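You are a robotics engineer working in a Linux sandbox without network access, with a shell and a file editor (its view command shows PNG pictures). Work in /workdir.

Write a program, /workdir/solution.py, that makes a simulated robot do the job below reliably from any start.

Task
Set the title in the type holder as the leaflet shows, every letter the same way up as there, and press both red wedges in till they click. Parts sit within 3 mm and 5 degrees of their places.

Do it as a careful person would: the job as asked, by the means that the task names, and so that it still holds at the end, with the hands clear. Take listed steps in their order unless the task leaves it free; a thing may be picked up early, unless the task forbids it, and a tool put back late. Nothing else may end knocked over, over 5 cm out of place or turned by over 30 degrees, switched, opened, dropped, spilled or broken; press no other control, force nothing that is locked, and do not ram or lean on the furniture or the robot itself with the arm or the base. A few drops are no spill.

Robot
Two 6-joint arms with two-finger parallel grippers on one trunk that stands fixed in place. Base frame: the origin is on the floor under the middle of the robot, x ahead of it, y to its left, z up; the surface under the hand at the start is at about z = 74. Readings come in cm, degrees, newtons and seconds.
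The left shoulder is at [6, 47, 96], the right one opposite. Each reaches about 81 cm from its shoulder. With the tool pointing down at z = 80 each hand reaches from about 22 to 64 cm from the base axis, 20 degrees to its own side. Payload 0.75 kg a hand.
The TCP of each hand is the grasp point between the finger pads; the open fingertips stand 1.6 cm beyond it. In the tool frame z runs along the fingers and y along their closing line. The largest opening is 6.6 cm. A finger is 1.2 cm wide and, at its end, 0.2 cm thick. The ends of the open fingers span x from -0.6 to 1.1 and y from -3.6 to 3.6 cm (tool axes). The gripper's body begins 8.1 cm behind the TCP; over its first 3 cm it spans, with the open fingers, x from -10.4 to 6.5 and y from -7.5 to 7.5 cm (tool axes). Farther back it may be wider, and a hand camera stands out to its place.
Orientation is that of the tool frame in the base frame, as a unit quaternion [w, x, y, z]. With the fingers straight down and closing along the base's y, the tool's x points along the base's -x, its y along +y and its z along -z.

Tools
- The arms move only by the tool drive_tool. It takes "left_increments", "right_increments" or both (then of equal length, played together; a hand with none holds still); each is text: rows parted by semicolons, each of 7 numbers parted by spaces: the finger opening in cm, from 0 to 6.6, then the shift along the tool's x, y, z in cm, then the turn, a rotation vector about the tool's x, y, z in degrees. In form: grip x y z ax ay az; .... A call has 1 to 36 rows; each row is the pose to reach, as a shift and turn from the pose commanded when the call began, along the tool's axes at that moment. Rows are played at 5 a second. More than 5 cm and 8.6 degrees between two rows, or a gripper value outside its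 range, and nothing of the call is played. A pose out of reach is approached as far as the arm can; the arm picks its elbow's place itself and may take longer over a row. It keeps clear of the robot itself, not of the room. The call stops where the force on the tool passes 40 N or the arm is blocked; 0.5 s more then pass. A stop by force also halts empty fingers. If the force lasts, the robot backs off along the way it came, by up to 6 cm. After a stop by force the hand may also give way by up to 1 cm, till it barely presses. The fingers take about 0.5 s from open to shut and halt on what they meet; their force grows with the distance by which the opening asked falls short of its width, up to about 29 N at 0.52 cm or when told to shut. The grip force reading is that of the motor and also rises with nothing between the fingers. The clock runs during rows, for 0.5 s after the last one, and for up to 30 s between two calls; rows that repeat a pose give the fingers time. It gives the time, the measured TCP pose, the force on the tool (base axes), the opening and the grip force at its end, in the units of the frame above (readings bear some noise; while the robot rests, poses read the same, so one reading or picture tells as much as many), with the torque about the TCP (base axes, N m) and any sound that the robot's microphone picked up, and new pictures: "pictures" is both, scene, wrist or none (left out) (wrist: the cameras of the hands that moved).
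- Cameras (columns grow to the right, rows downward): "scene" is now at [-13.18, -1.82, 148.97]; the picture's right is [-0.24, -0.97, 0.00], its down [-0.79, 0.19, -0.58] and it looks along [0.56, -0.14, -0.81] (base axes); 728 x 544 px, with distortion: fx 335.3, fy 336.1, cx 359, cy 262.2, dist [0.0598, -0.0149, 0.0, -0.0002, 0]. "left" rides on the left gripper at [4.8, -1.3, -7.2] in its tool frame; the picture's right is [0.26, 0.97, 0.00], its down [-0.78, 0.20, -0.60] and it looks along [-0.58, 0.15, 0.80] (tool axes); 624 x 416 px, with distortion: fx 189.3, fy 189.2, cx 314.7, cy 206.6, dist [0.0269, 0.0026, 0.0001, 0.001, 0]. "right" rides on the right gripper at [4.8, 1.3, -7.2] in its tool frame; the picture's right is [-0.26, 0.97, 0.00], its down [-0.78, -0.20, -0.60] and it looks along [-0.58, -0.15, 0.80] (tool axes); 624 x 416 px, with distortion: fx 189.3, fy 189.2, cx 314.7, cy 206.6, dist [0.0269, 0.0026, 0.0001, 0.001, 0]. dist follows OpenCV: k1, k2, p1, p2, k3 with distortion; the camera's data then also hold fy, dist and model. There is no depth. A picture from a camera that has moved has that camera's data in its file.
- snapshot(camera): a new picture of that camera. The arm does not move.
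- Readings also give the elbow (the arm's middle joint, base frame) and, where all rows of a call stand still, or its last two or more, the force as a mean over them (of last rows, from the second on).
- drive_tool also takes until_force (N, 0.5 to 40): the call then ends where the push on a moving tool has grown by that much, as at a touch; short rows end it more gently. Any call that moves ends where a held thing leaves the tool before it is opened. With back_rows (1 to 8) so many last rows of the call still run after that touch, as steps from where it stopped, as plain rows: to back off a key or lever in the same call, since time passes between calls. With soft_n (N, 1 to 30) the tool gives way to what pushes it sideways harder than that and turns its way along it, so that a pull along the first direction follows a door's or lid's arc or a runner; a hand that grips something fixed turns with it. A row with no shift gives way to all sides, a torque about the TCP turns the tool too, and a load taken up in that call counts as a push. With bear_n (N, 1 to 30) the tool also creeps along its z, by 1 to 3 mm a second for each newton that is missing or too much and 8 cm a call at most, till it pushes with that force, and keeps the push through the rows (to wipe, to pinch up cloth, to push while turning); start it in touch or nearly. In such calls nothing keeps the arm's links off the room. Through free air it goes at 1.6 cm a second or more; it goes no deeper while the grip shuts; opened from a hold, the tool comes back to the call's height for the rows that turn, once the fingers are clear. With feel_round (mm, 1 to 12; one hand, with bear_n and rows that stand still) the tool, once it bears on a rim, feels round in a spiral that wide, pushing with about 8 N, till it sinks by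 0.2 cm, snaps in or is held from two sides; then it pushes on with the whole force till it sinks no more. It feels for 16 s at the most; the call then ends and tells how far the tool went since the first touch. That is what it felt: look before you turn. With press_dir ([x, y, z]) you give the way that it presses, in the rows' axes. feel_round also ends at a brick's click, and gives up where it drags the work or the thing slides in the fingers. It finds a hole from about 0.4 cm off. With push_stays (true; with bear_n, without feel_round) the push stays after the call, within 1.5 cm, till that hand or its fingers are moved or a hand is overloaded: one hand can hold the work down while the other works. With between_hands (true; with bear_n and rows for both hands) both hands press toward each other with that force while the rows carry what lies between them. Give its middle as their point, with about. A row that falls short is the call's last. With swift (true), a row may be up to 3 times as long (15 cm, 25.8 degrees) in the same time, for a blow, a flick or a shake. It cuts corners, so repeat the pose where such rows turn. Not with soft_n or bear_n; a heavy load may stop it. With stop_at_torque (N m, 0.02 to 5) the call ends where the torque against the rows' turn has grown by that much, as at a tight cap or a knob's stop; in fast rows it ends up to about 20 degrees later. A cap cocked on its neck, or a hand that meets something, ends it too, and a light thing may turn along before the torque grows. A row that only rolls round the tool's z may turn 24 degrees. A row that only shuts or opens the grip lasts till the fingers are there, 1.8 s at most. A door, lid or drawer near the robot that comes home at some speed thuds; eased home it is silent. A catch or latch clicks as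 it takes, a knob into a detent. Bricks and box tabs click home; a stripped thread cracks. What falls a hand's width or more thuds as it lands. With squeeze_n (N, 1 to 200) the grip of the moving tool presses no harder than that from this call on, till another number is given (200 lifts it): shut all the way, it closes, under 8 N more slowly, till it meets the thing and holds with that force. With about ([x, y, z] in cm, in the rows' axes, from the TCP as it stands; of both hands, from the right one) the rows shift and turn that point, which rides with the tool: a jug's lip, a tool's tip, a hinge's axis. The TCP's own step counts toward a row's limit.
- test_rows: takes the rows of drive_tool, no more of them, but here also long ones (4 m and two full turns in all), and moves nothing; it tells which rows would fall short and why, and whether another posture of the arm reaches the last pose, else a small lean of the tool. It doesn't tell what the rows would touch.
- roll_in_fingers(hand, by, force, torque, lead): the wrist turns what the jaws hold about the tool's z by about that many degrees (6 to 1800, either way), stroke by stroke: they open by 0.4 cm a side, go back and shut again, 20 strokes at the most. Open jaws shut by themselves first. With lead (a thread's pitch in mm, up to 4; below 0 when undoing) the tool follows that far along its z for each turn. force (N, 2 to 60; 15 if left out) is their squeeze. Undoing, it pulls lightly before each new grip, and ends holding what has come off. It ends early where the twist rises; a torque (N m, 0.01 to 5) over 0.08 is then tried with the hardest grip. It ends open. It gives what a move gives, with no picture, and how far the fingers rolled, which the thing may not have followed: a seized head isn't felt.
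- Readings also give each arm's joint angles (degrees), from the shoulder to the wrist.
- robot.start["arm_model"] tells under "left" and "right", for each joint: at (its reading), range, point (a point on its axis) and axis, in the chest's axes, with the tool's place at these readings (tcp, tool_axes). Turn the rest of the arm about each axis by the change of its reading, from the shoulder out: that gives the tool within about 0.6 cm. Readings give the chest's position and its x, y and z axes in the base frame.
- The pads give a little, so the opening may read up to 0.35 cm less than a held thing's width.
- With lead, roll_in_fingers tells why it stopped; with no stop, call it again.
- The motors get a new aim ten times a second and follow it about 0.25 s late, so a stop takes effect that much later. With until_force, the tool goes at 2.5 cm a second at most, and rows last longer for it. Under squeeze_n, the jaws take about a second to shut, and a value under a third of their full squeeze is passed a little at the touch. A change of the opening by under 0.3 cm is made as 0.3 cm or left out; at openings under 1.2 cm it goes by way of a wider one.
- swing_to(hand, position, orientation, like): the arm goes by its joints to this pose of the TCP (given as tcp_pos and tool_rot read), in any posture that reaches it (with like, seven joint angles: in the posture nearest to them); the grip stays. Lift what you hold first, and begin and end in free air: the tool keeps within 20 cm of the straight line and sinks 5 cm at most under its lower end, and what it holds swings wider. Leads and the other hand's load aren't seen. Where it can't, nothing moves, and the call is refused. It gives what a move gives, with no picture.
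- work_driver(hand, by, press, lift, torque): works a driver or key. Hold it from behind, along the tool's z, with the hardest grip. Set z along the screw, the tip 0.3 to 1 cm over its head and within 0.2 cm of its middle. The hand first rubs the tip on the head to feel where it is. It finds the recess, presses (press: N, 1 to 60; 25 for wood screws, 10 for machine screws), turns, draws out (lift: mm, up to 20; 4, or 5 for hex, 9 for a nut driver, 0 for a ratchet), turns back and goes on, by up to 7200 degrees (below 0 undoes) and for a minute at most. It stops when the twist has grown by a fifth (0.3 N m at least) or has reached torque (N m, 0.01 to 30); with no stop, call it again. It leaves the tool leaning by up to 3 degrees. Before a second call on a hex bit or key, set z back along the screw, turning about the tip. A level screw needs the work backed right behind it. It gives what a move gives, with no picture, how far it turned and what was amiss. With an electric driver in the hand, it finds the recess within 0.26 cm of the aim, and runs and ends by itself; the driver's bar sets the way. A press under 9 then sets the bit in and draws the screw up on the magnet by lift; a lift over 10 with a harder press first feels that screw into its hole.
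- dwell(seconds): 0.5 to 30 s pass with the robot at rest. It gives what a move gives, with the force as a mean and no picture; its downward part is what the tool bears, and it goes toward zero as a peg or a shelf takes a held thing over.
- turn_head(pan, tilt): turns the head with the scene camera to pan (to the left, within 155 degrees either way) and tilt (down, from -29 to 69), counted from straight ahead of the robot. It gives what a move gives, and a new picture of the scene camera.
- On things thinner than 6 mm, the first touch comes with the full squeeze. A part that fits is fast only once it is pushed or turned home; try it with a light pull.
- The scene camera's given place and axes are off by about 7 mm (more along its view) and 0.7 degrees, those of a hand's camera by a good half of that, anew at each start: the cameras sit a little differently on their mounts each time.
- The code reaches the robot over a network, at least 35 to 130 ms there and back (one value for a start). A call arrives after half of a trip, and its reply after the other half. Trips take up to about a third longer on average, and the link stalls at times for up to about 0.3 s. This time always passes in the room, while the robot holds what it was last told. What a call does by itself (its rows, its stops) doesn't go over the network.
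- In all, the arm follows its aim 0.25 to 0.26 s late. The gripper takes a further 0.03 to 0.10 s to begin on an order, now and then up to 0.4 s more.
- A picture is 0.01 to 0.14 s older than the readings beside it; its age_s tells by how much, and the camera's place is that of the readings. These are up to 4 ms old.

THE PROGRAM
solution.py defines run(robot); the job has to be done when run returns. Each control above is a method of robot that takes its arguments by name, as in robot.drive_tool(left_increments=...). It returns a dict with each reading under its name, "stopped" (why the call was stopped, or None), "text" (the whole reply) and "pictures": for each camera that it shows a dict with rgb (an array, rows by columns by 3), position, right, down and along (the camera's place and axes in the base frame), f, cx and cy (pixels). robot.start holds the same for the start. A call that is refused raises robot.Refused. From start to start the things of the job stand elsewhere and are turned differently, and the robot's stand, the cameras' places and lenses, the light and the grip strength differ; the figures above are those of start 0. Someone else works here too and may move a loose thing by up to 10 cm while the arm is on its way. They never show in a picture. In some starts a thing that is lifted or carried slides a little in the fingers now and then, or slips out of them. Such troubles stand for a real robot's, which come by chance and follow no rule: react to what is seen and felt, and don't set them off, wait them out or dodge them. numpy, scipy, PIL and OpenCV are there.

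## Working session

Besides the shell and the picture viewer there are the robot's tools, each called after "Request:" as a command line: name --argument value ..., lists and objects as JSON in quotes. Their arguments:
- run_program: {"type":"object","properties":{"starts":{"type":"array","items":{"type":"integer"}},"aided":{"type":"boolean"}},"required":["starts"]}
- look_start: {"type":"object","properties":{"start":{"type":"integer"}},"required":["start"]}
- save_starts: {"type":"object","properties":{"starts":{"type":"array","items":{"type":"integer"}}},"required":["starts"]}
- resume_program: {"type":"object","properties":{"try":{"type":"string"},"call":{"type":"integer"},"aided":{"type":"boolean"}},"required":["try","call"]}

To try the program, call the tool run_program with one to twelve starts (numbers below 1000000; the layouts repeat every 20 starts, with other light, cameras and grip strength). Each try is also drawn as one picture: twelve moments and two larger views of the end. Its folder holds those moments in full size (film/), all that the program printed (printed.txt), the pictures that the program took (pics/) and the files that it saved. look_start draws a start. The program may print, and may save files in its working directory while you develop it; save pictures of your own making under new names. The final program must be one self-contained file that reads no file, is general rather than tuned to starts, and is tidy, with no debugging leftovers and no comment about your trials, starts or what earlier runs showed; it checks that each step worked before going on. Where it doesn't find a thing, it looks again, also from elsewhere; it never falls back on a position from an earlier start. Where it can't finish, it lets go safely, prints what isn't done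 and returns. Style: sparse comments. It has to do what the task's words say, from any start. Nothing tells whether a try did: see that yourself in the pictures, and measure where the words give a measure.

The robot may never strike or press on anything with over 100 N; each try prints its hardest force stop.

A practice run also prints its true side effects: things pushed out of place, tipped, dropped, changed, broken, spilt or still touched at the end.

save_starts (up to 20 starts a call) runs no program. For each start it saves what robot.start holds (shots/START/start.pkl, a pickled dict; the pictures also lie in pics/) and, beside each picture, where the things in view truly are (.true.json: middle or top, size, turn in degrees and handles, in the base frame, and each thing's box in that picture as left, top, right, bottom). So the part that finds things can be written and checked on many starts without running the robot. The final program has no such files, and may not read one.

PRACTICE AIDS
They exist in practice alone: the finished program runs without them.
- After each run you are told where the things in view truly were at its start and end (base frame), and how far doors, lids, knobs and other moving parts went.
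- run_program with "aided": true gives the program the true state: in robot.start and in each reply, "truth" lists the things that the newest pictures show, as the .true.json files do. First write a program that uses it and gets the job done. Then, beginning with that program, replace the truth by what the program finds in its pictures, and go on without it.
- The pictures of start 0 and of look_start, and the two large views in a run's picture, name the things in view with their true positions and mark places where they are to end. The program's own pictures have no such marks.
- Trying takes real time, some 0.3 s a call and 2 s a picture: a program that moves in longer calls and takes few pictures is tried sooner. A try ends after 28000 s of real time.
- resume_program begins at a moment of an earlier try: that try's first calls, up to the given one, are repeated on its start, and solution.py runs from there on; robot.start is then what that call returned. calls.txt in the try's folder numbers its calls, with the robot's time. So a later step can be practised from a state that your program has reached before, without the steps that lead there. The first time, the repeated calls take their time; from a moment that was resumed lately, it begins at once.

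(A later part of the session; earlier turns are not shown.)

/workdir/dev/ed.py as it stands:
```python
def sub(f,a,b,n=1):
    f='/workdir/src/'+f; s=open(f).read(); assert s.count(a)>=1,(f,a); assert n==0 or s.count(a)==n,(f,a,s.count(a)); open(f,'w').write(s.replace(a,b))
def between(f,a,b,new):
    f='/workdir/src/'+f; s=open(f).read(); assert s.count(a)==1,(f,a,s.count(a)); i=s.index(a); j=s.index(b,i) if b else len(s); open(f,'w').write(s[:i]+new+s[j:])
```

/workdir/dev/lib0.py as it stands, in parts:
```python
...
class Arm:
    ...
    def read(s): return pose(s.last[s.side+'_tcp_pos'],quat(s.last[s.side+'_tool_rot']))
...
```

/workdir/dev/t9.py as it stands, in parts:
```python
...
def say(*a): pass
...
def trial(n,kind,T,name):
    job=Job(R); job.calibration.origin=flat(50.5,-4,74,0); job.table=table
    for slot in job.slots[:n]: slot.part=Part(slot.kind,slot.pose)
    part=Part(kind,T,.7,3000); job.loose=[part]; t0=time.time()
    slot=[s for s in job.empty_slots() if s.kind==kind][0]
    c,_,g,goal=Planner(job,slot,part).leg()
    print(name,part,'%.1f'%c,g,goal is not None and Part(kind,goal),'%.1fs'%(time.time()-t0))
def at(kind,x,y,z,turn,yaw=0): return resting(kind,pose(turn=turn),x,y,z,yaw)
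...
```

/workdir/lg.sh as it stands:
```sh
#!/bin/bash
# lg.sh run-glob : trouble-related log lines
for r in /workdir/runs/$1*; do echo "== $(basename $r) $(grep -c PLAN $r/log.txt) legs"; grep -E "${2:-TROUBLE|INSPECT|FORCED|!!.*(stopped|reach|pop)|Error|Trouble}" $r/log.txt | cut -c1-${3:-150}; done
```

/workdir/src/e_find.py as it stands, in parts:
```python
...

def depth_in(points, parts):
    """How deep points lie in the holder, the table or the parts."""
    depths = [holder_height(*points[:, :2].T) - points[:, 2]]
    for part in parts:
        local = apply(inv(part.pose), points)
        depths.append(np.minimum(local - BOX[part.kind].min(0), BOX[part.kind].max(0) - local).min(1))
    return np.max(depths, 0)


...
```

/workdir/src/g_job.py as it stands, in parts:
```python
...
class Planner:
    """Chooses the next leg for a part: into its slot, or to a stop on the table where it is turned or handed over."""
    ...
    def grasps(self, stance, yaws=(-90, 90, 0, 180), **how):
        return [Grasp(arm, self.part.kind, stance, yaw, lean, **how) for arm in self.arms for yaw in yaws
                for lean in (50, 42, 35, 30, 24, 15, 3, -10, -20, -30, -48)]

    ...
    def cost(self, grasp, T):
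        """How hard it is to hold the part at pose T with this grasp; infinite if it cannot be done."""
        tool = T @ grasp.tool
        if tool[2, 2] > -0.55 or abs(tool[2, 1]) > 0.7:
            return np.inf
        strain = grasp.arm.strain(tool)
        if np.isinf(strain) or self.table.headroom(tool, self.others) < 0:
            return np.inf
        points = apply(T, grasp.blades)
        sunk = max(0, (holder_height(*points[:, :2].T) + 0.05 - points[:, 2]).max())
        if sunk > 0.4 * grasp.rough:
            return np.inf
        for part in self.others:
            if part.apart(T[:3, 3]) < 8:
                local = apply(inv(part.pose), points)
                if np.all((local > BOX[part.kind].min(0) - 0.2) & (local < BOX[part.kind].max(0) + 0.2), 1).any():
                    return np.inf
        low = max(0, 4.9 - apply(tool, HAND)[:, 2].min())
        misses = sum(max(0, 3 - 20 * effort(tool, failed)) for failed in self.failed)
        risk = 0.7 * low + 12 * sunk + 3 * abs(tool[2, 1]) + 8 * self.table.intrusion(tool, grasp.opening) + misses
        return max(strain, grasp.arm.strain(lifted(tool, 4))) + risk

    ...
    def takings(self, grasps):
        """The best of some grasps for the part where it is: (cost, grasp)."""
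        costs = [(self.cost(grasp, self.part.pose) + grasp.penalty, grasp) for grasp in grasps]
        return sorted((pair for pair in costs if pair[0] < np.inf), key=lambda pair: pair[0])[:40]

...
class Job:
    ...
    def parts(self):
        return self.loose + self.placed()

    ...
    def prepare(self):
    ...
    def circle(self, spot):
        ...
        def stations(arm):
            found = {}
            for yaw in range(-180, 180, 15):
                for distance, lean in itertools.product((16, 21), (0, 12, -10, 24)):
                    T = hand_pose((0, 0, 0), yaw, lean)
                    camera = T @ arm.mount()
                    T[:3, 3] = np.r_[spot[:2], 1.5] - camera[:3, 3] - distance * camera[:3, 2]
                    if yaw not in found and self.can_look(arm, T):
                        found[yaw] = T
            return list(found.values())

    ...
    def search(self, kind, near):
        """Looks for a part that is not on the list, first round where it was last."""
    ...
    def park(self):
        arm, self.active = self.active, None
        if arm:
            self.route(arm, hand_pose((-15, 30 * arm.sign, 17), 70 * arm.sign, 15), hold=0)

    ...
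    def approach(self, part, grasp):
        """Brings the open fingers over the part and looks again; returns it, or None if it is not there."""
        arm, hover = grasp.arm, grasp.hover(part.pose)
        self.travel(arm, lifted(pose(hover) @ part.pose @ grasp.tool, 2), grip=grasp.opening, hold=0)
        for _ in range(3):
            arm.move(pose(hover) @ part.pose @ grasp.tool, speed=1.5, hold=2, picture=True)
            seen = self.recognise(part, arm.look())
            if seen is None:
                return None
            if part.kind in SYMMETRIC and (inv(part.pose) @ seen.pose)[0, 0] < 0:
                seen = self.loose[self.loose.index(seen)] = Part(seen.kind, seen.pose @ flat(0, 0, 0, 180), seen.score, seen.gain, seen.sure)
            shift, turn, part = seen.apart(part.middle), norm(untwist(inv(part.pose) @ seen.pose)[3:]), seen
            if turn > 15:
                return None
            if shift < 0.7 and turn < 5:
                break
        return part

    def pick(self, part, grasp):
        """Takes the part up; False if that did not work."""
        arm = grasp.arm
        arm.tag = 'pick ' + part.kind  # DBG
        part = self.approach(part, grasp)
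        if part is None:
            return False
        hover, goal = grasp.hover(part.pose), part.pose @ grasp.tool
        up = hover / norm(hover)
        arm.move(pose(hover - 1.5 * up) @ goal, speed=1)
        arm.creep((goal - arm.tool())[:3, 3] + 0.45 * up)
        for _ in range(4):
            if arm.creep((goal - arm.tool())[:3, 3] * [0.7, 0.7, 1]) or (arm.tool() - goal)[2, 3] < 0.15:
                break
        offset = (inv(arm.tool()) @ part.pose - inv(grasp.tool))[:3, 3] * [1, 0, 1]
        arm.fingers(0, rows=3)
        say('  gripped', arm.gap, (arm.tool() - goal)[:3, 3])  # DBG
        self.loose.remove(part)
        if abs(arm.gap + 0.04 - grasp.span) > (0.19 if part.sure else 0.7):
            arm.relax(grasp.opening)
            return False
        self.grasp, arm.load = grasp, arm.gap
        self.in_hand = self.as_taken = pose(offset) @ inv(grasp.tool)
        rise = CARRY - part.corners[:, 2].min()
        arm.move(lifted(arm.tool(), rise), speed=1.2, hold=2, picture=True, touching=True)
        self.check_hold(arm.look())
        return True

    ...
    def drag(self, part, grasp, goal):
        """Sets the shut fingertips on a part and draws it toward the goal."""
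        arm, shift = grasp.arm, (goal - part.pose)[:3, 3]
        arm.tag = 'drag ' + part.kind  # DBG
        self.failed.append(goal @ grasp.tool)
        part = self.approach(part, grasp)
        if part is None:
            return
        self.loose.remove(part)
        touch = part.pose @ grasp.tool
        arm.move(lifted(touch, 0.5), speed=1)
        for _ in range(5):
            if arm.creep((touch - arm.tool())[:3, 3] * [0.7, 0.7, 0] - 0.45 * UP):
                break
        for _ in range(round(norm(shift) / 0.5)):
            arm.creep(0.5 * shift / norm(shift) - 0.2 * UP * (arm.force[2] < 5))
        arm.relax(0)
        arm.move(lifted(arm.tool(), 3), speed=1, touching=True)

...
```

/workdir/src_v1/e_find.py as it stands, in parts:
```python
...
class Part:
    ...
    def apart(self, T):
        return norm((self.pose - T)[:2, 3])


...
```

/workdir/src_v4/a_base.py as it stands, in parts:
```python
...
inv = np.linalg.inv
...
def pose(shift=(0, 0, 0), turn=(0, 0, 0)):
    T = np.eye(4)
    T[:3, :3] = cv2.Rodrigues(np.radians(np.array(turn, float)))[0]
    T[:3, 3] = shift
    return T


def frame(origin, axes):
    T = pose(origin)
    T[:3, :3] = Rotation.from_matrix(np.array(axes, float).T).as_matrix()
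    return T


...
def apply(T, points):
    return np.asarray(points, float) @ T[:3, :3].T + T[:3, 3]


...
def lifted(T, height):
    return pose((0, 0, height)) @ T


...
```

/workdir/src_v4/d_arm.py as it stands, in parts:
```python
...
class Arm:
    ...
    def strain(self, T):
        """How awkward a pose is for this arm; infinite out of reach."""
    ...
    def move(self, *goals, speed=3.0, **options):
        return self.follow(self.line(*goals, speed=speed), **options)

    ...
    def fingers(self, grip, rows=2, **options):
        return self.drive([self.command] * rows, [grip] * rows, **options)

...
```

Request:
run_program --starts '[81,83,85,87]' --aided true

```text
start 81: the program ran to its end; ended at 2392 s after 922 calls; force stops 0; side effects: none; picture: runs/022_start81/film.png
truly, at the start (base frame, cm): brass letter middle [44.7, -28.7, 76.0], turned -92.0 degrees; brass letter middle [36.2, 16.6, 76.0], turned -75.0 degrees; brass letter middle [55.6, -23.1, 76.0], turned -4.0 degrees; brass letter middle [42.7, 11.8, 76.0], turned -84.0 degrees; brass letter middle [32.2, 9.7, 76.0], turned -79.0 degrees; brass letter middle [50.2, -22.9, 76.0], turned -89.0 degrees; type spacer middle [37.4, 10.7, 75.7], turned -165.0 degrees; brass letter middle [44.9, -22.7, 76.0], turned -90.0 degrees; brass letter middle [41.5, 17.7, 76.0], turned -79.0 degrees; brass letter middle [55.4, -29.1, 76.0], turned -87.0 degrees; brass letter middle [50.0, -28.9, 76.0], turned 0.0 degrees; type spacer middle [31.0, 15.6, 75.7], turned -79.0 degrees; locking wedge middle [46.7, 18.7, 76.4], turned -83.0 degrees; locking wedge middle [60.7, -29.2, 76.4], turned -92.0 degrees; type galley middle [39.5, 14.2, 74.4], turned -79.0 degrees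; type galley middle [52.8, -26.0, 74.4], turned -92.0 degrees
truly, at the end (base frame, cm): brass letter middle [52.7, -9.5, 76.1], turned -90.0 degrees; brass letter middle [48.3, -1.6, 76.1], turned -90.0 degrees; brass letter middle [52.7, -5.5, 76.1], turned -90.0 degrees; brass letter middle [52.7, -3.5, 76.1], turned -90.0 degrees; brass letter middle [48.3, -5.9, 76.1], turned -90.0 degrees; brass letter middle [52.7, -0.1, 76.1], turned -90.0 degrees; type spacer middle [48.3, 0.2, 75.8], turned -91.0 degrees; brass letter middle [48.3, -3.9, 76.1], turned -90.0 degrees; brass letter middle [52.7, -1.8, 76.1], turned -90.0 degrees; brass letter middle [48.3, -7.9, 76.1], turned -90.0 degrees; brass letter middle [52.7, -7.6, 76.1], turned -90.0 degrees; type spacer middle [48.3, -9.7, 75.8], turned -90.0 degrees; locking wedge middle [48.3, 1.7, 76.6], turned 89.0 degrees; locking wedge middle [52.7, 1.7, 76.6], turned -90.0 degrees; type galley middle [39.5, 14.2, 74.4], turned -79.0 degrees; guide block middle [53.0, -40.2, 78.3], turned 0.0 degrees
The title is set and both wedges have clicked.

start 83: the program ran to its end; ended at 2869 s after 982 calls; force stops 0; side effects: none; picture: runs/022_start83/film.png
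truly, at the start (base frame, cm): brass letter middle [41.7, -27.6, 76.0], turned -73.0 degrees; brass letter middle [39.9, 14.6, 76.0], turned -75.0 degrees; brass letter middle [50.1, -18.7, 76.0], turned 15.0 degrees; brass letter middle [46.3, 9.8, 76.0], turned -84.0 degrees; brass letter middle [35.8, 7.7, 76.0], turned -79.0 degrees; brass letter middle [45.0, -20.3, 76.0], turned -70.0 degrees; type spacer middle [41.0, 8.7, 75.7], turned -165.0 degrees; brass letter middle [39.9, -21.8, 76.0], turned -71.0 degrees; brass letter middle [45.2, 15.7, 76.0], turned -79.0 degrees; brass letter middle [51.9, -24.4, 76.0], turned -68.0 degrees; brass letter middle [46.7, -26.0, 76.0], turned 19.0 degrees; type spacer middle [34.7, 13.6, 75.7], turned -79.0 degrees; locking wedge middle [50.3, 16.7, 76.4], turned -83.0 degrees; locking wedge middle [57.0, -22.9, 76.4], turned -73.0 degrees; type galley middle [48.4, -22.4, 74.4], turned -73.0 degrees; type galley middle [43.1, 12.2, 74.4], turned -79.0 degrees
truly, at the end (base frame, cm): brass letter middle [52.7, -9.5, 76.1], turned -90.0 degrees; brass letter middle [48.3, -1.6, 76.1], turned -90.0 degrees; brass letter middle [52.7, -5.5, 76.1], turned -90.0 degrees; brass letter middle [52.7, -3.5, 76.1], turned -90.0 degrees; brass letter middle [52.7, -1.8, 76.1], turned -90.0 degrees; brass letter middle [52.7, -0.1, 76.1], turned -90.0 degrees; type spacer middle [48.3, -9.7, 75.8], turned -90.0 degrees; brass letter middle [48.3, -7.9, 76.1], turned -90.0 degrees; brass letter middle [48.3, -5.9, 76.1], turned -90.0 degrees; brass letter middle [48.3, -3.9, 76.1], turned -90.0 degrees; brass letter middle [52.7, -7.6, 76.1], turned -90.0 degrees; type spacer middle [48.3, 0.2, 75.8], turned -89.0 degrees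; locking wedge middle [52.7, 1.7, 76.6], turned -90.0 degrees; locking wedge middle [48.3, 1.7, 76.6], turned 90.0 degrees; type galley middle [43.1, 12.2, 74.4], turned -79.0 degrees; type galley middle [48.4, -22.3, 74.4], turned -73.0 degrees
The title is set and both wedges have clicked.

start 85: the program ran to its end; ended at 2440 s after 873 calls; force stops 0; side effects: none; picture: runs/022_start85/film.png
truly, at the start (base frame, cm): brass letter middle [37.4, -21.5, 76.0], turned -112.0 degrees; brass letter middle [43.1, 17.7, 76.0], turned -81.0 degrees; brass letter middle [49.6, -20.0, 76.0], turned -24.0 degrees; brass letter middle [49.0, 12.2, 76.0], turned -90.0 degrees; brass letter middle [38.3, 11.3, 76.0], turned -85.0 degrees; brass letter middle [44.6, -18.0, 76.0], turned -109.0 degrees; type spacer middle [43.6, 11.8, 75.7], turned -171.0 degrees; brass letter middle [39.7, -15.9, 76.0], turned -110.0 degrees; brass letter middle [48.5, 18.2, 76.0], turned -85.0 degrees; brass letter middle [47.3, -25.6, 76.0], turned -107.0 degrees; brass letter middle [42.3, -23.5, 76.0], turned -20.0 degrees; type spacer middle [37.8, 17.3, 75.7], turned -85.0 degrees; locking wedge middle [53.7, 18.7, 76.4], turned -89.0 degrees; locking wedge middle [52.2, -27.6, 76.4], turned -112.0 degrees; type galley middle [46.0, 15.0, 74.4], turned -85.0 degrees; type galley middle [45.9, -21.8, 74.4], turned -112.0 degrees
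truly, at the end (base frame, cm): brass letter middle [52.7, -9.5, 76.1], turned -90.0 degrees; brass letter middle [48.3, -1.6, 76.1], turned -90.0 degrees; brass letter middle [52.7, -5.5, 76.1], turned -90.0 degrees; brass letter middle [52.7, -3.5, 76.1], turned -90.0 degrees; brass letter middle [52.7, -1.8, 76.1], turned -90.0 degrees; brass letter middle [52.7, -0.1, 76.1], turned -90.0 degrees; type spacer middle [48.3, 0.2, 75.9], turned 89.0 degrees; brass letter middle [48.3, -3.9, 76.1], turned -90.0 degrees; brass letter middle [48.3, -5.9, 76.1], turned -90.0 degrees; brass letter middle [48.3, -7.9, 76.1], turned -90.0 degrees; brass letter middle [52.7, -7.6, 76.1], turned -90.0 degrees; type spacer middle [48.3, -9.7, 75.8], turned -90.0 degrees; locking wedge middle [52.7, 1.7, 76.6], turned -90.0 degrees; locking wedge middle [48.3, 1.7, 76.6], turned -90.0 degrees; type galley middle [46.0, 15.0, 74.4], turned -85.0 degrees; type galley middle [45.9, -21.8, 74.4], turned -112.0 degrees
The title is set and both wedges have clicked.

start 87: the program ran to its end; ended at 2704 s after 1004 calls; force stops 0; side effects: none; picture: runs/022_start87/film.png
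truly, at the start (base frame, cm): brass letter middle [36.2, -25.3, 76.0], turned -81.0 degrees; brass letter middle [43.5, 19.4, 76.0], turned -85.0 degrees; brass letter middle [45.8, -17.6, 76.0], turned 7.0 degrees; brass letter middle [49.0, 13.5, 76.0], turned -94.0 degrees; brass letter middle [38.3, 13.3, 76.0], turned -89.0 degrees; brass letter middle [40.5, -18.5, 76.0], turned -78.0 degrees; type spacer middle [43.6, 13.4, 75.7], turned -175.0 degrees; brass letter middle [35.2, -19.3, 76.0], turned -79.0 degrees; brass letter middle [48.9, 19.5, 76.0], turned -89.0 degrees; brass letter middle [46.8, -23.6, 76.0], turned -76.0 degrees; brass letter middle [41.4, -24.4, 76.0], turned 11.0 degrees; type spacer middle [38.2, 19.3, 75.7], turned -89.0 degrees; locking wedge middle [54.2, 19.7, 76.4], turned -93.0 degrees; locking wedge middle [52.0, -22.7, 76.4], turned -81.0 degrees; type galley middle [46.2, 16.5, 74.4], turned -89.0 degrees; type galley middle [43.6, -21.0, 74.4], turned -81.0 degrees
truly, at the end (base frame, cm): brass letter middle [52.7, -9.5, 76.1], turned -90.0 degrees; brass letter middle [48.3, -1.6, 76.1], turned 90.0 degrees; brass letter middle [52.7, -5.5, 76.1], turned -90.0 degrees; brass letter middle [52.7, -3.5, 76.1], turned -90.0 degrees; brass letter middle [52.7, -1.8, 76.1], turned -90.0 degrees; brass letter middle [52.7, -0.1, 76.1], turned -90.0 degrees; type spacer middle [48.3, 0.2, 75.8], turned -90.0 degrees; brass letter middle [48.3, -7.9, 76.1], turned -90.0 degrees; brass letter middle [48.3, -5.9, 76.1], turned -90.0 degrees; brass letter middle [48.3, -3.9, 76.1], turned -90.0 degrees; brass letter middle [52.7, -7.6, 76.1], turned -90.0 degrees; type spacer middle [48.3, -9.7, 75.8], turned -90.0 degrees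; locking wedge middle [64.2, 3.9, 74.7], turned -6.0 degrees; locking wedge middle [52.7, 1.7, 76.6], turned -91.0 degrees; type galley middle [46.2, 16.5, 74.4], turned -89.0 degrees; type galley middle [43.6, -21.0, 74.4], turned -81.0 degrees
Stopped: no wedge is left to be found. Not set: wedge.
```

```bash
cd /workdir; for s in 81 83 85 87; do r=runs/022_start$s; echo $s forced $(grep -c FORCED $r/log.txt) legs $(grep -c PLAN $r/log.txt) notpicked $(grep -c "not picked" $r/log.txt) insp $(grep -c INSPECT $r/log.txt) none $(grep INSPECT $r/log.txt | grep -c None) rough $(grep PLAN $r/log.txt | grep -c array) drags $(grep PLAN $r/log.txt | grep -c ", 0)>") unconf $(grep -c "not confirmed" $r/log.txt); done; ./lg.sh 022_start87 "TROUBLE|INSPECT|FORCED|PLAN" 170 | tail -22
```

```text
81 forced 9 legs 52 notpicked 0 insp 19 none 0 rough 8 drags 5 unconf 0
83 forced 10 legs 51 notpicked 0 insp 23 none 0 rough 3 drags 0 unconf 0
85 forced 10 legs 49 notpicked 2 insp 19 none 0 rough 10 drags 7 unconf 0
87 forced 15 legs 53 notpicked 0 insp 24 none 3 rough 6 drags 2 unconf 0
  INSPECT M [-1.91  0.71] M(-2.1 0.5 1.01 2 up[-0.45  0.01  0.89] q0.72/6259) [0.72 6.26 0.72 6.09]
PLAN 11.5 M(-2.1 0.5 1.01 2 up[-0.45  0.01  0.89] q0.72/6259) <M ('r', 0, -10, array([-0.95,  0.  ,  1.72]), 1.3)> M(-11.0 0.0 0.00 0 up[-0.45  0.    0.89] q0.00/0)
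PLAN 0.7 M(-11.5 0.1 0.00 -1 q0.69/1718!) <M ('r', -90, 30, None, 1.3)> M(-2.2 0.5 0.92 0 q0.00/0)
PLAN 0.6 O(-7.1 23.5 0.73 5 q0.83/1616!) <O ('l', 90, 30, None, 1.3)> O(-2.2 2.8 0.92 0 q0.00/0)
FORCED carry 0.98
TROUBLE dropped at [-2.16  2.83  6.59] insert O
  INSPECT O [-2.16  2.83] O(-2.2 2.9 0.88 -180 q0.67/6878) [0.67 6.88 0.68 6.79]
PLAN 4.1 O(-2.2 2.9 0.88 -180 q0.67/6878) <O ('r', 90, 30, None, 1.3)> O(-12.0 -5.0 0.00 -150 q0.00/0)
PLAN 0.6 O(-12.0 -4.8 0.04 30 q0.90/2817!) <O ('r', -90, 30, None, 1.3)> O(-2.2 2.8 0.92 0 q0.00/0)
FORCED carry 1.00
TROUBLE dropped at [-2.27  2.84  6.42] insert O
  INSPECT O [-2.39  3.26] O(-2.3 3.1 0.93 179 up[ 1.   -0.05 -0.02] q0.61/2565) [0.61 2.57 0.61 2.52]
PLAN 8.5 O(-2.3 3.1 0.93 179 up[ 1.   -0.05 -0.02] q0.61/2565) <O ('r', 90, 15, None, 1.3)> O(-11.0 -0.0 0.00 -120 up[1. 0. 0.] q0.00/0)
  INSPECT O [-11.04  -0.01] O(-11.1 -0.1 -0.04 60 up[-1.    0.01  0.03] q0.79/1805) [0.79 1.81 0.78 1.8 ]
PLAN 3.3 O(-11.1 -0.1 -0.05 60 up[-1.    0.01  0.03] q0.79/1805) <O ('l', 0, 35, None, 1.3)> O(-11.0 0.0 0.00 -90 q0.00/0)
PLAN 3.0 O(-10.8 -0.0 0.08 90 q0.31/2417!) <O ('l', 90, 30, None, 1.3)> O(-2.2 2.8 0.92 0 q0.00/0)
PLAN 1.0 spacer(-7.0 17.5 0.80 94 q0.82/2320!) <spacer ('l', -90, 24, None, 1.3)> spacer(-2.2 4.6 0.92 180 q0.00/0)
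PLAN 28.0 wedge(12.9 8.7 0.30 90 up[ 0.17 -0.97 -0.19] q0.70/602) <wedge ('l', 120, 42, array([ 0.23, -1.35,  1.39]), 0)> wedge(9.9 8.7 0.30 90 up[ 0.17 -0.97 -0.19] q0.0
PLAN 26.7 wedge(14.3 8.4 0.02 85 q0.63/684!) <wedge ('l', -30, -48, array([0. , 0. , 3.5]), 0)> wedge(12.1 10.5 0.02 85 q0.00/0)
  INSPECT wedge [13.58  8.25] None [0.79 1.81 0.78 1.8 ]
  INSPECT wedge [13.58  8.25] None [0.79 1.81 0.78 1.8 ]
  INSPECT wedge [22.91 -9.55] None [0.79 1.81 0.78 1.8 ]
```

```bash
cd /workdir && grep -E "wedge" runs/022_start87/log.txt | grep -E "INSPECT|PLAN|dropped" | cut -c1-200 | head -20; echo; grep -A22 "PLAN 28.0 wedge" runs/022_start87/log.txt | cut -c1-170; for s in 81 85; do echo == $s; grep -E "INSPECT|PLAN|TROUBLE" runs/022_start$s/log.txt | grep -B1 -A1 ", 0)>" | sed 's/array//; s/q0.00\/0//' | cut -c1-190; done
```

```text
PLAN 1.7 wedge(3.5 23.8 0.80 -3 q0.95/860!) <wedge ('l', 90, 35, None, 1.3)> wedge(2.2 5.7 0.92 0 q0.00/0)
TROUBLE dropped at [2.59 6.85 7.01] insert wedge
  INSPECT wedge [13.21  8.06] wedge(12.9 8.7 0.30 90 up[ 0.17 -0.97 -0.19] q0.70/602) [0.7  0.6  0.67 0.55]
PLAN 4.9 wedge(1.7 -18.8 0.82 9 q0.94/501!) <wedge ('r', -90, 24, None, 1.3)> wedge(-12.0 -5.0 0.00 0 q0.00/0)
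PLAN 1.7 wedge(-11.9 -5.0 -0.01 0 q0.88/297!) <wedge ('l', 90, 35, None, 1.3)> wedge(2.2 5.7 0.92 0 q0.00/0)
TROUBLE dropped at [2.38 5.9  6.72] insert wedge
  INSPECT wedge [0.21 5.92] wedge(0.3 5.7 1.84 145 up[-0.46 -0.89 -0.06] q0.70/7286) [0.7  7.29 0.69 7.18]
PLAN 6.7 wedge(0.3 5.7 1.84 145 up[-0.46 -0.89 -0.06] q0.70/7286) <wedge ('r', 90, 35, None, 1.3)> wedge(-11.0 0.0 0.00 -90 q0.00/0)
PLAN 2.1 wedge(-11.0 0.1 0.01 86 q0.87/312!) <wedge ('l', 90, 35, None, 1.3)> wedge(2.2 5.7 0.92 0 q0.00/0)
PLAN 28.0 wedge(12.9 8.7 0.30 90 up[ 0.17 -0.97 -0.19] q0.70/602) <wedge ('l', 120, 42, array([ 0.23, -1.35,  1.39]), 0)> wedge(9.9 8.7 0.30 90 up[ 0.17 -0.97 -0.19] q0.00/0)
PLAN 26.7 wedge(14.3 8.4 0.02 85 q0.63/684!) <wedge ('l', -30, -48, array([0. , 0. , 3.5]), 0)> wedge(12.1 10.5 0.02 85 q0.00/0)
  INSPECT wedge [13.58  8.25] None [0.79 1.81 0.78 1.8 ]
  INSPECT wedge [13.58  8.25] None [0.79 1.81 0.78 1.8 ]
  INSPECT wedge [22.91 -9.55] None [0.79 1.81 0.78 1.8 ]

PLAN 28.0 wedge(12.9 8.7 0.30 90 up[ 0.17 -0.97 -0.19] q0.70/602) <wedge ('l', 120, 42, array([ 0.23, -1.35,  1.39]), 0)> wedge(9.9 8.7 0.30 90 up[ 0.17 -0.97 -0.19] q0.0
   mv l t2545 [12.35  9.65  7.86] err [-0.01  0.07  0.07] 0.3 F [-6.0, 3.2, 0.6] g 0.0
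   mv l t2547 [12.35  9.65  5.86] err [-0.11  0.04 -0.05] 0.4 F [-6.6, 3.3, 1.5] g 0.0
  relocated [wedge(13.5 8.4 0.29 86 up[ 0.17 -0.97 -0.19] q0.83/312)]
   mv l t2549 [13.    9.42  4.36] err [ 0.87 -0.31  3.16] 3.1 F [3.0, -1.5, 0.0] g 0.0
   creep [-0.6   0.23 -0.45] err [ 0.03  0.11 -0.18] F [-6.7  2.   1.3]
   creep [-0.21 -0.01 -0.45] err [0.13 0.02 0.31] F [ 4.3 -3.  -0.7]
   creep [-0.15 -0.02 -0.45] err [-0.06 -0.15  0.41] F [-1.4 -0.3  0.7]
   creep [-0.    0.1  -0.45] err [ 0.05 -0.12  0.44] F [ 3.5 -2.2  0.3]
   creep [-0.03  0.11 -0.45] err [0.06 0.04 0.38] F [-1.6  0.2 -0.1]
   creep [-0.5  0.  -0.2] err [-0.    0.09 -0.62] F [ 3.8 -1.8 -1.6]
   creep [-0.5  0.  -0.2] err [0.1  0.03 0.38] F [-5.8  2.8  0.3]
   creep [-0.5  0.  -0.2] err [0.3  0.01 0.09] F [ 3.1 -2.4 -1.2]
   creep [-0.5  0.  -0.2] err [-0.19  0.03  0.01] F [-4.4  2.3  0.5]
   creep [-0.5  0.  -0.2] err [ 0.18 -0.13  0.45] F [-2.7  0.2  0.4]
   creep [-0.5  0.  -0.2] err [-0.01  0.1  -0.31] F [ 5.2 -3.4 -0.3]
   mv l t2565 [10.45  9.53  8.45] err [ 0.02  0.01 -0.42] 0.2 F [4.0, -1.2, -2.7] g 0.0
   mv l t2567 [ 9.91 12.66 11.  ] err [ 0.16  0.03 -0.44] 0.3 F [8.1, -3.6, -0.9] g 6.61
  seen [wedge(14.3 8.4 0.02 85 q0.63/684!)]
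PLAN 26.7 wedge(14.3 8.4 0.02 85 q0.63/684!) <wedge ('l', -30, -48, array([0. , 0. , 3.5]), 0)> wedge(12.1 10.5 0.02 85 q0.00/0)
   mv l t2575 [13.59  8.81  8.83] err [-0.14 -0.05 -0.16] 0.3 F [6.0, -5.6, -1.5] g 0.0
   mv l t2577 [13.59  8.81  6.83] err [-0.12  0.06 -0.28] 0.6 F [-4.5, 2.9, 1.4] g 0.0
  relocated [wedge(14.5 8.1 -0.01 85 q0.25/304)]
== 81
PLAN 0.4 M(-9.7 -9.9 -0.10 0 q0.82/2126!) <M ('r', -90, 30, None, 1.3)> M(-2.2 -3.4 0.92 0 )
PLAN 25.6 E(7.8 3.4 -0.02 1 up[ 1.   -0.02  0.  ] q0.64/1363) <E ('r', -120, 35, ([ 1.47, -0.03,  1.16]), 0)> E(6.3 3.4 -0.02 1 up[ 1.   -0.02  0.  ] )
  INSPECT E [7.9  3.58] E(7.9 3.4 -0.05 0 up[ 1.   -0.01 -0.  ] q0.73/1431) [0.73 1.43 0.71 0.94]
PLAN 25.8 E(7.9 3.4 -0.01 0 up[ 1.   -0.01 -0.  ] q0.73/1431) <E ('r', -150, 35, ([ 1.46, -0.01,  1.14]), 0)> E(6.4 3.4 -0.01 0 up[ 1.   -0.01 -0.  ] )
  INSPECT E [7.79 3.49] E(7.8 3.4 -0.02 1 up[ 1.   -0.02  0.01] q0.71/1335) [0.71 1.33 0.68 0.93]
PLAN 26.3 E(7.8 3.4 -0.03 1 up[ 1.   -0.02  0.01] q0.71/1335) <E ('l', 150, 42, ([ 1.48, -0.02,  1.17]), 0)> E(6.3 3.4 -0.03 1 up[ 1.   -0.02  0.01] )
  INSPECT E [7.97 3.35] E(7.8 3.3 0.05 1 up[1. 0. 0.] q0.72/1415) [0.72 1.41 0.68 0.92]
PLAN 26.3 E(7.8 3.3 -0.00 1 up[1. 0. 0.] q0.72/1415) <E ('l', 120, 42, ([1.45, 0.  , 1.15]), 0)> E(6.3 3.3 -0.00 1 up[1. 0. 0.] )
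  INSPECT E [7.77 3.48] E(7.9 3.4 -0.01 0 up[ 1.   -0.01  0.  ] q0.69/1301) [0.69 1.3  0.69 0.82]
PLAN 27.7 E(7.9 3.4 -0.01 0 up[ 1.   -0.01  0.  ] q0.69/1301) <E ('r', 60, -48, ([ 1.46, -0.02,  1.15]), 0)> E(5.7 5.5 -0.01 0 up[ 1.   -0.01  0.  ] )
  INSPECT E [8.5  3.57] E(8.4 3.3 -0.04 8 up[ 1. -0.  0.] q0.79/1280) [0.79 1.28 0.68 0.77]
== 85
  INSPECT T [1.47 4.64] T(2.2 4.4 0.98 -3 up[-0.48  0.01  0.88] q0.65/4086) [0.65 4.09 0.34 2.89]
PLAN 18.5 T(2.2 4.4 0.98 -3 up[-0.48  0.01  0.88] q0.65/4086) <T ('l', 90, 35, ([-0.87,  0.01,  2.74]), 0)> T(1.2 5.4 0.98 -3 up[-0.48  0.01  0.88] )
  INSPECT T [1.07 4.9 ] T(2.0 5.1 0.92 1 up[-0.55 -0.    0.83] q0.82/5149) [0.82 5.15 0.42 3.72]
--
  INSPECT T [1.12 4.91] T(2.2 4.5 0.98 -3 up[-0.49 -0.02  0.87] q0.60/4027) [0.6  4.03 0.32 2.81]
PLAN 18.8 T(2.2 4.5 0.98 -3 up[-0.49 -0.02  0.87] q0.60/4027) <T ('r', -90, 42, ([-0.89, -0.04,  2.75]), 0)> T(1.1 5.6 0.98 -3 up[-0.49 -0.02  0.87] )
  INSPECT T [2.79 4.76] T(2.2 4.5 0.98 -2 up[-0.48 -0.02  0.88] q0.66/3881) [0.66 3.88 0.65 3.82]
PLAN 20.2 T(2.2 4.5 0.98 -2 up[-0.48 -0.02  0.88] q0.66/3881) <T ('r', -120, 35, ([-0.87, -0.03,  2.75]), 0)> T(1.1 5.6 0.98 -2 up[-0.48 -0.02  0.88] )
  INSPECT T [1.17 4.78] T(2.3 4.5 0.95 -2 up[-0.47 -0.02  0.88] q0.63/4303) [0.63 4.3  0.41 2.92]
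PLAN 20.6 T(2.3 4.5 0.95 -2 up[-0.47 -0.02  0.88] q0.63/4303) <T ('l', 120, 35, ([-0.86, -0.04,  2.76]), 0)> T(1.2 5.5 0.95 -2 up[-0.47 -0.02  0.88] )
  INSPECT T [2.85 4.39] T(2.3 4.6 0.71 1 up[-0.44 -0.01 -0.9 ] q0.42/2885) [0.42 2.88 0.43 2.83]
PLAN 23.1 T(2.3 4.6 0.71 1 up[-0.44 -0.01 -0.9 ] q0.42/2885) <T ('l', -180, 35, ([-0.78, -0.01, -0.46]), 0)> T(2.3 6.1 0.71 1 up[-0.44 -0.01 -0.9 ] )
  INSPECT T [1.61 4.36] T(2.3 4.6 1.02 -0 up[-0.43  0.    0.9 ] q0.69/4991) [0.69 4.99 0.31 3.33]
PLAN 22.1 T(2.3 4.6 1.02 -0 up[-0.43  0.    0.9 ] q0.69/4991) <T ('l', 150, 35, ([-0.76,  0.01,  2.76]), 0)> T(1.3 5.7 1.02 -0 up[-0.43  0.    0.9 ] )
  INSPECT T [1.39 4.42] T(2.3 4.6 0.98 0 up[-0.45  0.02  0.89] q0.65/4726) [0.65 4.73 0.46 3.07]
PLAN 23.9 T(2.3 4.6 0.98 0 up[-0.45  0.02  0.89] q0.65/4726) <T ('r', -150, 35, ([-0.81,  0.04,  2.77]), 0)> T(1.2 5.7 0.98 0 up[-0.45  0.02  0.89] )
  INSPECT T [2.79 5.12] T(2.3 4.7 0.95 -0 up[-0.46 -0.    0.89] q0.65/4262) [0.65 4.26 0.33 2.25]
```

```bash
cd /workdir && grep -A17 -E "PLAN 25.6 E" runs/022_start81/log.txt | cut -c1-130;  grep -A17 -E "PLAN 18.8 T" runs/022_start85/log.txt | cut -c1-130; grep -E "INSPECT|PLAN|TROUBLE" runs/022_start81/log.txt | grep -A3 "PLAN 27.7 E" | tail -2 | cut -c1-200;  grep -E "INSPECT|PLAN|TROUBLE" runs/022_start85/log.txt | grep -A3 "PLAN 23.9 T" | tail -2 | cut -c1-200
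```

```text
PLAN 25.6 E(7.8 3.4 -0.02 1 up[ 1.   -0.02  0.  ] q0.64/1363) <E ('r', -120, 35, array([ 1.47, -0.03,  1.16]), 0)> E(6.3 3.4 -0.02
   mv r t1637 [7.23 2.45 7.84] err [0.09 0.16 0.3 ] 0.5 F [-7.1, -4.7, 1.0] g 0.0
   mv r t1639 [7.23 2.45 5.84] err [0.12 0.02 0.08] 0.3 F [1.9, -0.7, 1.1] g 0.0
  relocated [E(7.8 3.4 -0.02 1 up[ 1.   -0.02  0.  ] q0.75/29)]
   mv r t1642 [ 4.75 -0.65 11.  ] err [-0.12 -0.25 -0.3 ] 0.4 F [4.2, 4.2, -2.2] g 6.6
  seen []
   mv r t1652 [ 3.58 -4.57  8.84] err [0.03 0.12 0.06] 0.1 F [-6.1, -4.1, -0.3] g 6.6
   mv r t1654 [ 1.62 -3.17  8.84] err [-0.03  0.02 -0.15] 0.3 F [7.3, 5.1, -1.5] g 6.6
   mv r t1656 [ 0.08 -1.32  8.84] err [-0.14 -0.01 -0.14] 0.2 F [7.1, 5.7, -0.9] g 6.6
   mv r t1658 [-0.92  0.87  8.84] err [-0.05  0.08  0.06] 0.4 F [-1.5, -2.0, 1.2] g 6.6
  holder [-0.03  0.08  0.03  0.18 -0.04  0.26] 0.55 1.2
  holder [-0.    0.    0.03 -0.01 -0.02 -0.07] 0.75 0.1
  holder [-0.04  0.03 -0.02 -0.02 -0.06  0.28] 0.76 1.0
  holder [-0.05  0.   -0.05  0.13  0.22  0.04] 0.50 0.9
  INSPECT E [7.9  3.58] E(7.9 3.4 -0.05 0 up[ 1.   -0.01 -0.  ] q0.73/1431) [0.73 1.43 0.71 0.94]
PLAN 25.8 E(7.9 3.4 -0.01 0 up[ 1.   -0.01 -0.  ] q0.73/1431) <E ('r', -150, 35, array([ 1.46, -0.01,  1.14]), 0)> E(6.4 3.4 -0.01
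   mv r t1673 [7.02 2.9  7.83] err [ 0.13 -0.42 -0.44] 0.8 F [-4.1, -3.0, 1.3] g 0.0
   mv r t1675 [7.02 2.9  5.83] err [0.03 0.19 0.36] 0.5 F [1.1, -0.3, 1.7] g 0.0
PLAN 18.8 T(2.2 4.5 0.98 -3 up[-0.49 -0.02  0.87] q0.60/4027) <T ('r', -90, 42, array([-0.89, -0.04,  2.75]), 0)> T(1.1 5.6 0.98 -
   mv l t756 [-14.99  30.    17.  ] err [ 0.09 -0.05  0.28] 0.4 F [2.7, -2.2, -0.5] g 6.6
   mv r t761 [2.17 3.38 9.42] err [ 0.07 -0.09 -0.15] 0.4 F [-6.8, -3.8, 1.3] g 0.0
   mv r t762 [2.17 3.38 7.42] err [-0.11  0.03 -0.15] 0.4 F [-5.9, -2.4, 2.0] g 0.0
  relocated [T(1.8 5.0 0.98 -3 up[-0.49 -0.02  0.87] q0.51/13)]
   mv r t766 [ 2.17  0.52 11.  ] err [ 0.13 -0.14 -0.59] 0.5 F [0.7, 0.3, -0.4] g 6.56
  seen []
   mv r t770 [-15.   -30.01  17.  ] err [0.05 0.11 0.18] 0.9 F [3.3, 0.9, -0.5] g 6.56
   mv l t782 [4.7  5.25 8.27] err [-0.02  0.06 -0.31] 0.5 F [-3.4, 4.2, 1.5] g 6.6
   mv l t789 [0.21 9.2  6.33] err [-0.08  0.01 -0.03] 0.2 F [5.9, -5.7, -2.1] g 6.6
   mv l t792 [-1.66  7.31  6.33] err [ 0.08 -0.03  0.19] 0.2 F [6.3, -6.0, -1.4] g 6.6
   mv l t795 [-5.95  4.91  9.77] err [-0.08  0.03 -0.22] 0.2 F [4.3, -4.0, -1.7] g 6.6
  holder [ 0.05  0.03  0.04  0.04 -0.21  0.  ] 0.61 0.4
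  holder [-0.03  0.03  0.02  0.1   0.   -0.09] 0.63 0.3
  holder [-0.08  0.02  0.04  0.21  0.14 -0.14] 0.48 1.2
  holder [-0.01 -0.02 -0.04 -0.05 -0.13 -0.01] 0.65 0.3
  INSPECT T [2.79 4.76] T(2.2 4.5 0.98 -2 up[-0.48 -0.02  0.88] q0.66/3881) [0.66 3.88 0.65 3.82]
PLAN 20.2 T(2.2 4.5 0.98 -2 up[-0.48 -0.02  0.88] q0.66/3881) <T ('r', -120, 35, array([-0.87, -0.03,  2.75]), 0)> T(1.1 5.6 0.98 
PLAN 15.9 E(8.4 3.3 -0.01 8 up[ 1. -0.  0.] q0.79/1280) <E ('r', 0, -48, array([0.95, 0.  , 1.72]), 1.3)> E(-10.5 3.0 0.00 -0 up[1. 0. 0.] q0.00/0)
  INSPECT E [-10.41   2.99] E(-10.5 3.0 -0.09 -0 up[ 1.    0.03 -0.01] q0.76/1589) [0.76 1.59 0.75 1.54]
PLAN 15.8 T(2.3 4.7 0.95 -0 up[-0.46 -0.    0.89] q0.65/4262) <T ('l', 180, 30, array([0.  , 0.  , 1.72]), 0.6)> T(-11.0 0.0 0.00 -0 up[-0.46 -0.    0.89] q0.00/0)
PLAN 3.8 T(-11.1 0.2 0.00 0 q0.75/1180!) <T ('l', 90, 30, None, 1.3)> T(2.2 4.4 0.92 0 q0.00/0)
```

```bash
cd /workdir && cat > /tmp/e.py <<'E'
exec(open('/workdir/dev/ed.py').read())
f='g_job.py'
between(f,"        sunk = max(0, (holder_height","        low = max(0, 4.9",'''        near = [part for part in self.others if part.apart(T[:3, 3]) < 8]
        sunk = max(0, 0.05 + depth_in(points, near, 0.15).max())
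        if sunk > 0.4 * grasp.rough:
            return np.inf
''')
sub('e_find.py','def depth_in(points, parts):\n    """How deep points lie in the holder, the table or the parts."""','def depth_in(points, parts, margin=0):\n    """How deep points lie in the holder, the table or the parts, which are grown by the margin."""')
sub('e_find.py',"BOX[part.kind].max(0) - local).min(1))","BOX[part.kind].max(0) - local).min(1) + margin)")
sub(f,"grip=grasp.opening, hold=0)","grip=grasp.opening or 4.5, hold=0)")
sub(f,"            if turn > 15:\n","            if turn > 15 or np.isinf(arm.strain(part.pose @ grasp.tool)):\n")
sub(f,"arm.move(lifted(touch, 0.5), speed=1)","arm.fingers(0, rows=3)\n        arm.move(lifted(touch, 0.5), speed=1)")
sub(f,"itertools.product((16, 21), (0, 12, -10, 24))","itertools.product((16, 21, 27), (0, 12, -10, 24))")
E
python3 /tmp/e.py; OMP_NUM_THREADS=1 python3 - <<'E' | cut -c1-170
import sys; sys.argv=['x']; __name__='x'
exec(open('dev/t9.py').read())
trial(5,'T',at('T',2.2,4.5,.98,(0,29,0)),'T')
trial(5,'T',at('T',2.2,4.1,.98,(0,29,0)),'T')
trial(5,'T',at('T',2.2,5.3,.98,(0,-29,0)),'T')
trial(4,'E',at('E',7.8,3.4,0,(0,-90,0)),'E')
trial(6,'wedge',at('wedge',13.7,7.9,0,(-90,0,0),85),'w')
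trial(6,'wedge',at('wedge',12,7.9,0,(-90,0,0),85),'w')
trial(6,'wedge',at('wedge',10,7.9,0,(-90,0,0),85),'w')
E
cat > dev/ex12.py <<'E'
def run(robot):
    job=Job(robot); job.prepare()
    def tr(): return {i:np.array(t['centre']) for i,t in enumerate(job.robot.snapshot(camera='scene')['truth'])}
    for kind,shift in (('M',(-2,0,0)),('spacer',(-2,0,0)),('E',(0,2,0)),('wedge',(-2,0,0)),('T',(1.4,1.4,0))):
        part=[p for p in job.loose if p.kind==kind][0]
        pl=Planner(job,None,part); stance=frame((0,0,0),part.pose[:3,:3].T)
        top=apply(inv(part.pose),np.r_[part.middle[:2],part.corners[:,2].max()+.2])
        c,g=pl.takings(pl.grasps(stance,range(-180,180,30),spot=top,play=0))[0]
        say('PLAN drag',part,g,shift); job.drag(part,g,pose(shift)@part.pose)
        job.search(kind,part.middle); say('PLAN after',[p for p in job.loose if p.kind==kind])
    job.park()
E
./build.sh dev/ex12.py
```

```text
T T(2.2 4.5 0.98 0 up[-0.48  0.    0.87] q0.70/3000) 12.4 <T ('l', 180, 35, array([0.  , 0.  , 1.72]), 0.6)> T(-11.0 -4.0 0.00 -30 up[-0.48  0.    0.87] q0.00/0) 1.6s
T T(2.2 4.1 0.98 0 up[-0.48  0.    0.87] q0.70/3000) 13.1 <T ('l', 180, 30, array([-0.95,  0.  ,  1.72]), 1.3)> T(-11.0 0.0 0.00 -30 up[-0.48  0.    0.87] q0.00/0) 1.6s
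T T(2.2 5.3 0.98 0 up[0.48 0.   0.87] q0.70/3000) 7.1 <T ('l', 180, 3, None, 1.3)> T(-12.0 5.0 0.00 0 q0.00/0) 0.2s
E E(7.8 3.4 0.00 0 up[1. 0. 0.] q0.70/3000) 23.2 <E ('l', 120, 35, array([ 1.45, -0.  ,  1.15]), 0)> E(7.8 6.4 0.00 0 up[1. 0. 0.] q0.00/0) 0.8s
w wedge(13.7 7.9 0.00 85 up[ 0. -1.  0.] q0.70/3000) 31.9 <wedge ('l', -30, -48, array([ 0.  , -0.9 ,  1.65]), 0)> wedge(10.7 7.9 0.00 85 up[ 0. -1.  0.] q0.00/0) 0.7s
w wedge(12.0 7.9 0.00 85 up[ 0. -1.  0.] q0.70/3000) 24.5 <wedge ('l', 120, 42, array([ 0.  , -0.9 ,  1.65]), 0)> wedge(9.9 10.0 0.00 85 up[ 0. -1.  0.] q0.00/0) 0.7s
w wedge(10.0 7.9 0.00 85 up[ 0. -1.  0.] q0.70/3000) 13.4 <wedge ('l', 180, 35, array([ 0. , -0.4,  3. ]), 1.3)> wedge(-11.0 0.0 0.00 0 up[ 0. -1.  0.] q0.00/0) 0.9s
```

Request:
run_program --starts '[7]' --aided true

```text
start 7: the program ran to its end; ended at 288 s after 112 calls; force stops 0; side effects: none; picture: runs/023_start7/film.png
truly, at the start (base frame, cm): brass letter middle [36.2, -25.3, 76.0], turned -81.0 degrees; brass letter middle [43.5, 19.4, 76.0], turned -85.0 degrees; brass letter middle [45.8, -17.7, 76.0], turned 7.0 degrees; brass letter middle [49.0, 13.5, 76.0], turned -94.0 degrees; brass letter middle [38.3, 13.3, 76.0], turned -89.0 degrees; brass letter middle [40.5, -18.5, 76.0], turned -78.0 degrees; type spacer middle [43.6, 13.4, 75.7], turned -175.0 degrees; brass letter middle [35.2, -19.3, 76.0], turned -79.0 degrees; brass letter middle [48.9, 19.5, 76.0], turned -89.0 degrees; brass letter middle [46.8, -23.6, 76.0], turned -76.0 degrees; brass letter middle [41.4, -24.4, 76.0], turned 11.0 degrees; type spacer middle [38.2, 19.3, 75.7], turned -89.0 degrees; locking wedge middle [54.2, 19.6, 76.4], turned -93.0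 degrees; locking wedge middle [52.0, -22.7, 76.4], turned -81.0 degrees; type galley middle [43.6, -21.0, 74.4], turned -81.0 degrees; type galley middle [46.2, 16.5, 74.4], turned -89.0 degrees
truly, at the end (base frame, cm): brass letter middle [36.2, -25.2, 76.0], turned -81.0 degrees; brass letter middle [43.4, 19.4, 76.0], turned -85.0 degrees; brass letter middle [45.8, -17.6, 76.0], turned 7.0 degrees; brass letter middle [49.0, 13.6, 76.0], turned -94.0 degrees; brass letter middle [38.3, 13.3, 76.0], turned -89.0 degrees; brass letter middle [41.9, -17.2, 76.0], turned -80.0 degrees; type spacer middle [43.6, 13.4, 75.7], turned -175.0 degrees; brass letter middle [34.7, -19.1, 76.0], turned -78.0 degrees; brass letter middle [48.8, 20.4, 76.0], turned -89.0 degrees; brass letter middle [46.7, -23.6, 76.0], turned -76.0 degrees; brass letter middle [41.4, -24.4, 76.0], turned 11.0 degrees; type spacer middle [37.4, 19.4, 75.7], turned -89.0 degrees; locking wedge middle [54.1, 19.7, 76.4], turned -93.0 degrees; locking wedge middle [51.3, -20.4, 75.5], turned 105.0 degrees; type galley middle [46.2, 16.5, 74.4], turned -89.0 degrees; type galley middle [43.6, -21.0, 74.4], turned -81.0 degrees
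```

```bash
cd /workdir && grep -E "PLAN|creep|reloc" runs/023_start7/log.txt | cut -c1-150 | head -64
```

```text
PLAN drag M(-15.0 -15.6 0.75 11 q0.77/1603!) <M ('r', -90, 30, array([0. , 0. , 2.5]), 0)> (-2, 0, 0)
   creep [ 0.04 -0.14 -0.45] err [ 0.02 -0.01 -0.05] F [-1.2 -0.7  2.4]
   creep [-0.   -0.03 -0.45] err [0.14 0.18 0.44] F [-2.3 -3.6 10.9]
   creep [-0.5  0.   0. ] err [0.48 0.02 0.01] F [-0.4 -1.7  5.4]
   creep [-0.5  0.   0. ] err [ 0.2   0.06 -0.01] F [ 0.8 -1.6  5.9]
   creep [-0.5  0.   0. ] err [-0.04  0.05 -0.  ] F [1.3 0.3 4.1]
   creep [-0.5  0.  -0.2] err [ 0.36 -0.02  0.18] F [ 2.  -0.8  8.6]
PLAN after [M(-3.4 -19.6 0.72 14 q0.79/1217!), M(-15.7 -15.2 0.79 11 q0.75/1545!)]
PLAN drag spacer(-12.4 23.3 0.80 1 q0.91/1685!) <spacer ('l', -120, 30, array([0. , 0. , 2.1]), 0)> (-2, 0, 0)
   creep [ 0.12  0.06 -0.45] err [-0.08 -0.19  0.06] F [-0.9  2.3  1.4]
   creep [ 0.09  0.15 -0.45] err [ 0.17 -0.27  0.32] F [-0.9 -0.1  4.2]
   creep [-0.5  0.  -0.2] err [0.4  0.02 0.14] F [0.9 0.3 6.6]
   creep [-0.5  0.   0. ] err [ 0.16 -0.04 -0.  ] F [0.3 2.  6.6]
   creep [-0.5  0.   0. ] err [ 0.37 -0.   -0.  ] F [ 3.  -0.2 10.6]
   creep [-0.5  0.   0. ] err [0.09 0.04 0.05] F [ 3.4  0.6 10.2]
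PLAN after [spacer(-13.1 23.4 0.80 2 q0.89/1685!), spacer(-7.1 17.5 0.78 95 q0.77/2103!)]
PLAN drag E(-1.7 23.6 0.72 1 q0.89/1453!) <E ('l', -120, 30, array([ 0. , -0. ,  2.5]), 0)> (0, 2, 0)
   creep [-0.07  0.02 -0.45] err [-0.06  0.08  0.02] F [-1.   1.5  4.1]
   creep [ 0.02 -0.05 -0.45] err [-0.    0.03  0.43] F [-5.2  3.3  9.1]
   creep [0.  0.5 0. ] err [ 0.01 -0.52 -0.  ] F [-4.4  2.5  7.9]
   creep [0.  0.5 0. ] err [-0.   -0.51 -0.02] F [-2.7  0.1  7.8]
   creep [0.  0.5 0. ] err [-0.01 -0.11 -0.03] F [-3.   1.5  7.6]
   creep [0.  0.5 0. ] err [-0.06 -0.16 -0.  ] F [ 1.  -1.2  6.6]
PLAN after [E(-12.3 17.3 0.71 1 q0.71/1372!), E(-1.8 24.6 0.74 1 q0.86/1256!)]
PLAN drag wedge(1.7 -18.8 0.80 9 q0.95/721!) <wedge ('r', 120, 30, array([0. , 0. , 3.5]), 0)> (-2, 0, 0)
   creep [-0.02 -0.1  -0.45] err [0.11 0.15 0.19] F [ 0.1 -1.3  0.9]
   creep [-0.08 -0.14 -0.45] err [-0.06 -0.08 -0.06] F [-2.7 -2.3  2. ]
   creep [ 0.02  0.01 -0.45] err [0.01 0.05 0.45] F [-3.7 -1.5  5.3]
   creep [-0.5  0.   0. ] err [ 0.36  0.15 -0.01] F [-1.2 -1.1  5.3]
   creep [-0.5  0.   0. ] err [ 0.26 -0.07  0.02] F [0.8 0.1 8.3]
   creep [-0.5  0.   0. ] err [-0.16  0.6  -0.06] F [-0.6  2.6  7.2]
   creep [-0.5  0.   0. ] err [-0.04  0.07 -0.07] F [1.1 4.5 8.6]
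PLAN after [wedge(3.5 23.9 0.81 -2 q0.93/710!), wedge(0.8 -16.5 0.66 -165 up[-0.02  1.   -0.07] q0.78/2698)]
PLAN drag T(-10.0 -14.7 0.77 12 q0.75/1059!) <T ('r', -60, 30, array([0. , 0. , 2.5]), 0)> (1.4, 1.4, 0)
   creep [ 0.04 -0.06 -0.45] err [-0.01 -0.02  0.05] F [-0.3 -0.2  3.2]
   creep [ 0.02 -0.   -0.45] err [-0.01  0.    0.42] F [-3.  -3.5 10.7]
   creep [0.35 0.35 0.  ] err [-0.02 -0.07 -0.03] F [-3.1 -3.3  8.1]
   creep [0.35 0.35 0.  ] err [ 0.01 -0.03  0.03] F [-1.4 -2.4 10.2]
   creep [0.35 0.35 0.  ] err [ 0.1  -0.01 -0.02] F [-1.5 -1.7 10.1]
   creep [0.35 0.35 0.  ] err [-0.14 -0.14 -0.02] F [-4.5 -3.6  9.7]
PLAN after [T(-8.5 -13.3 0.76 10 q0.84/1297!)]
```

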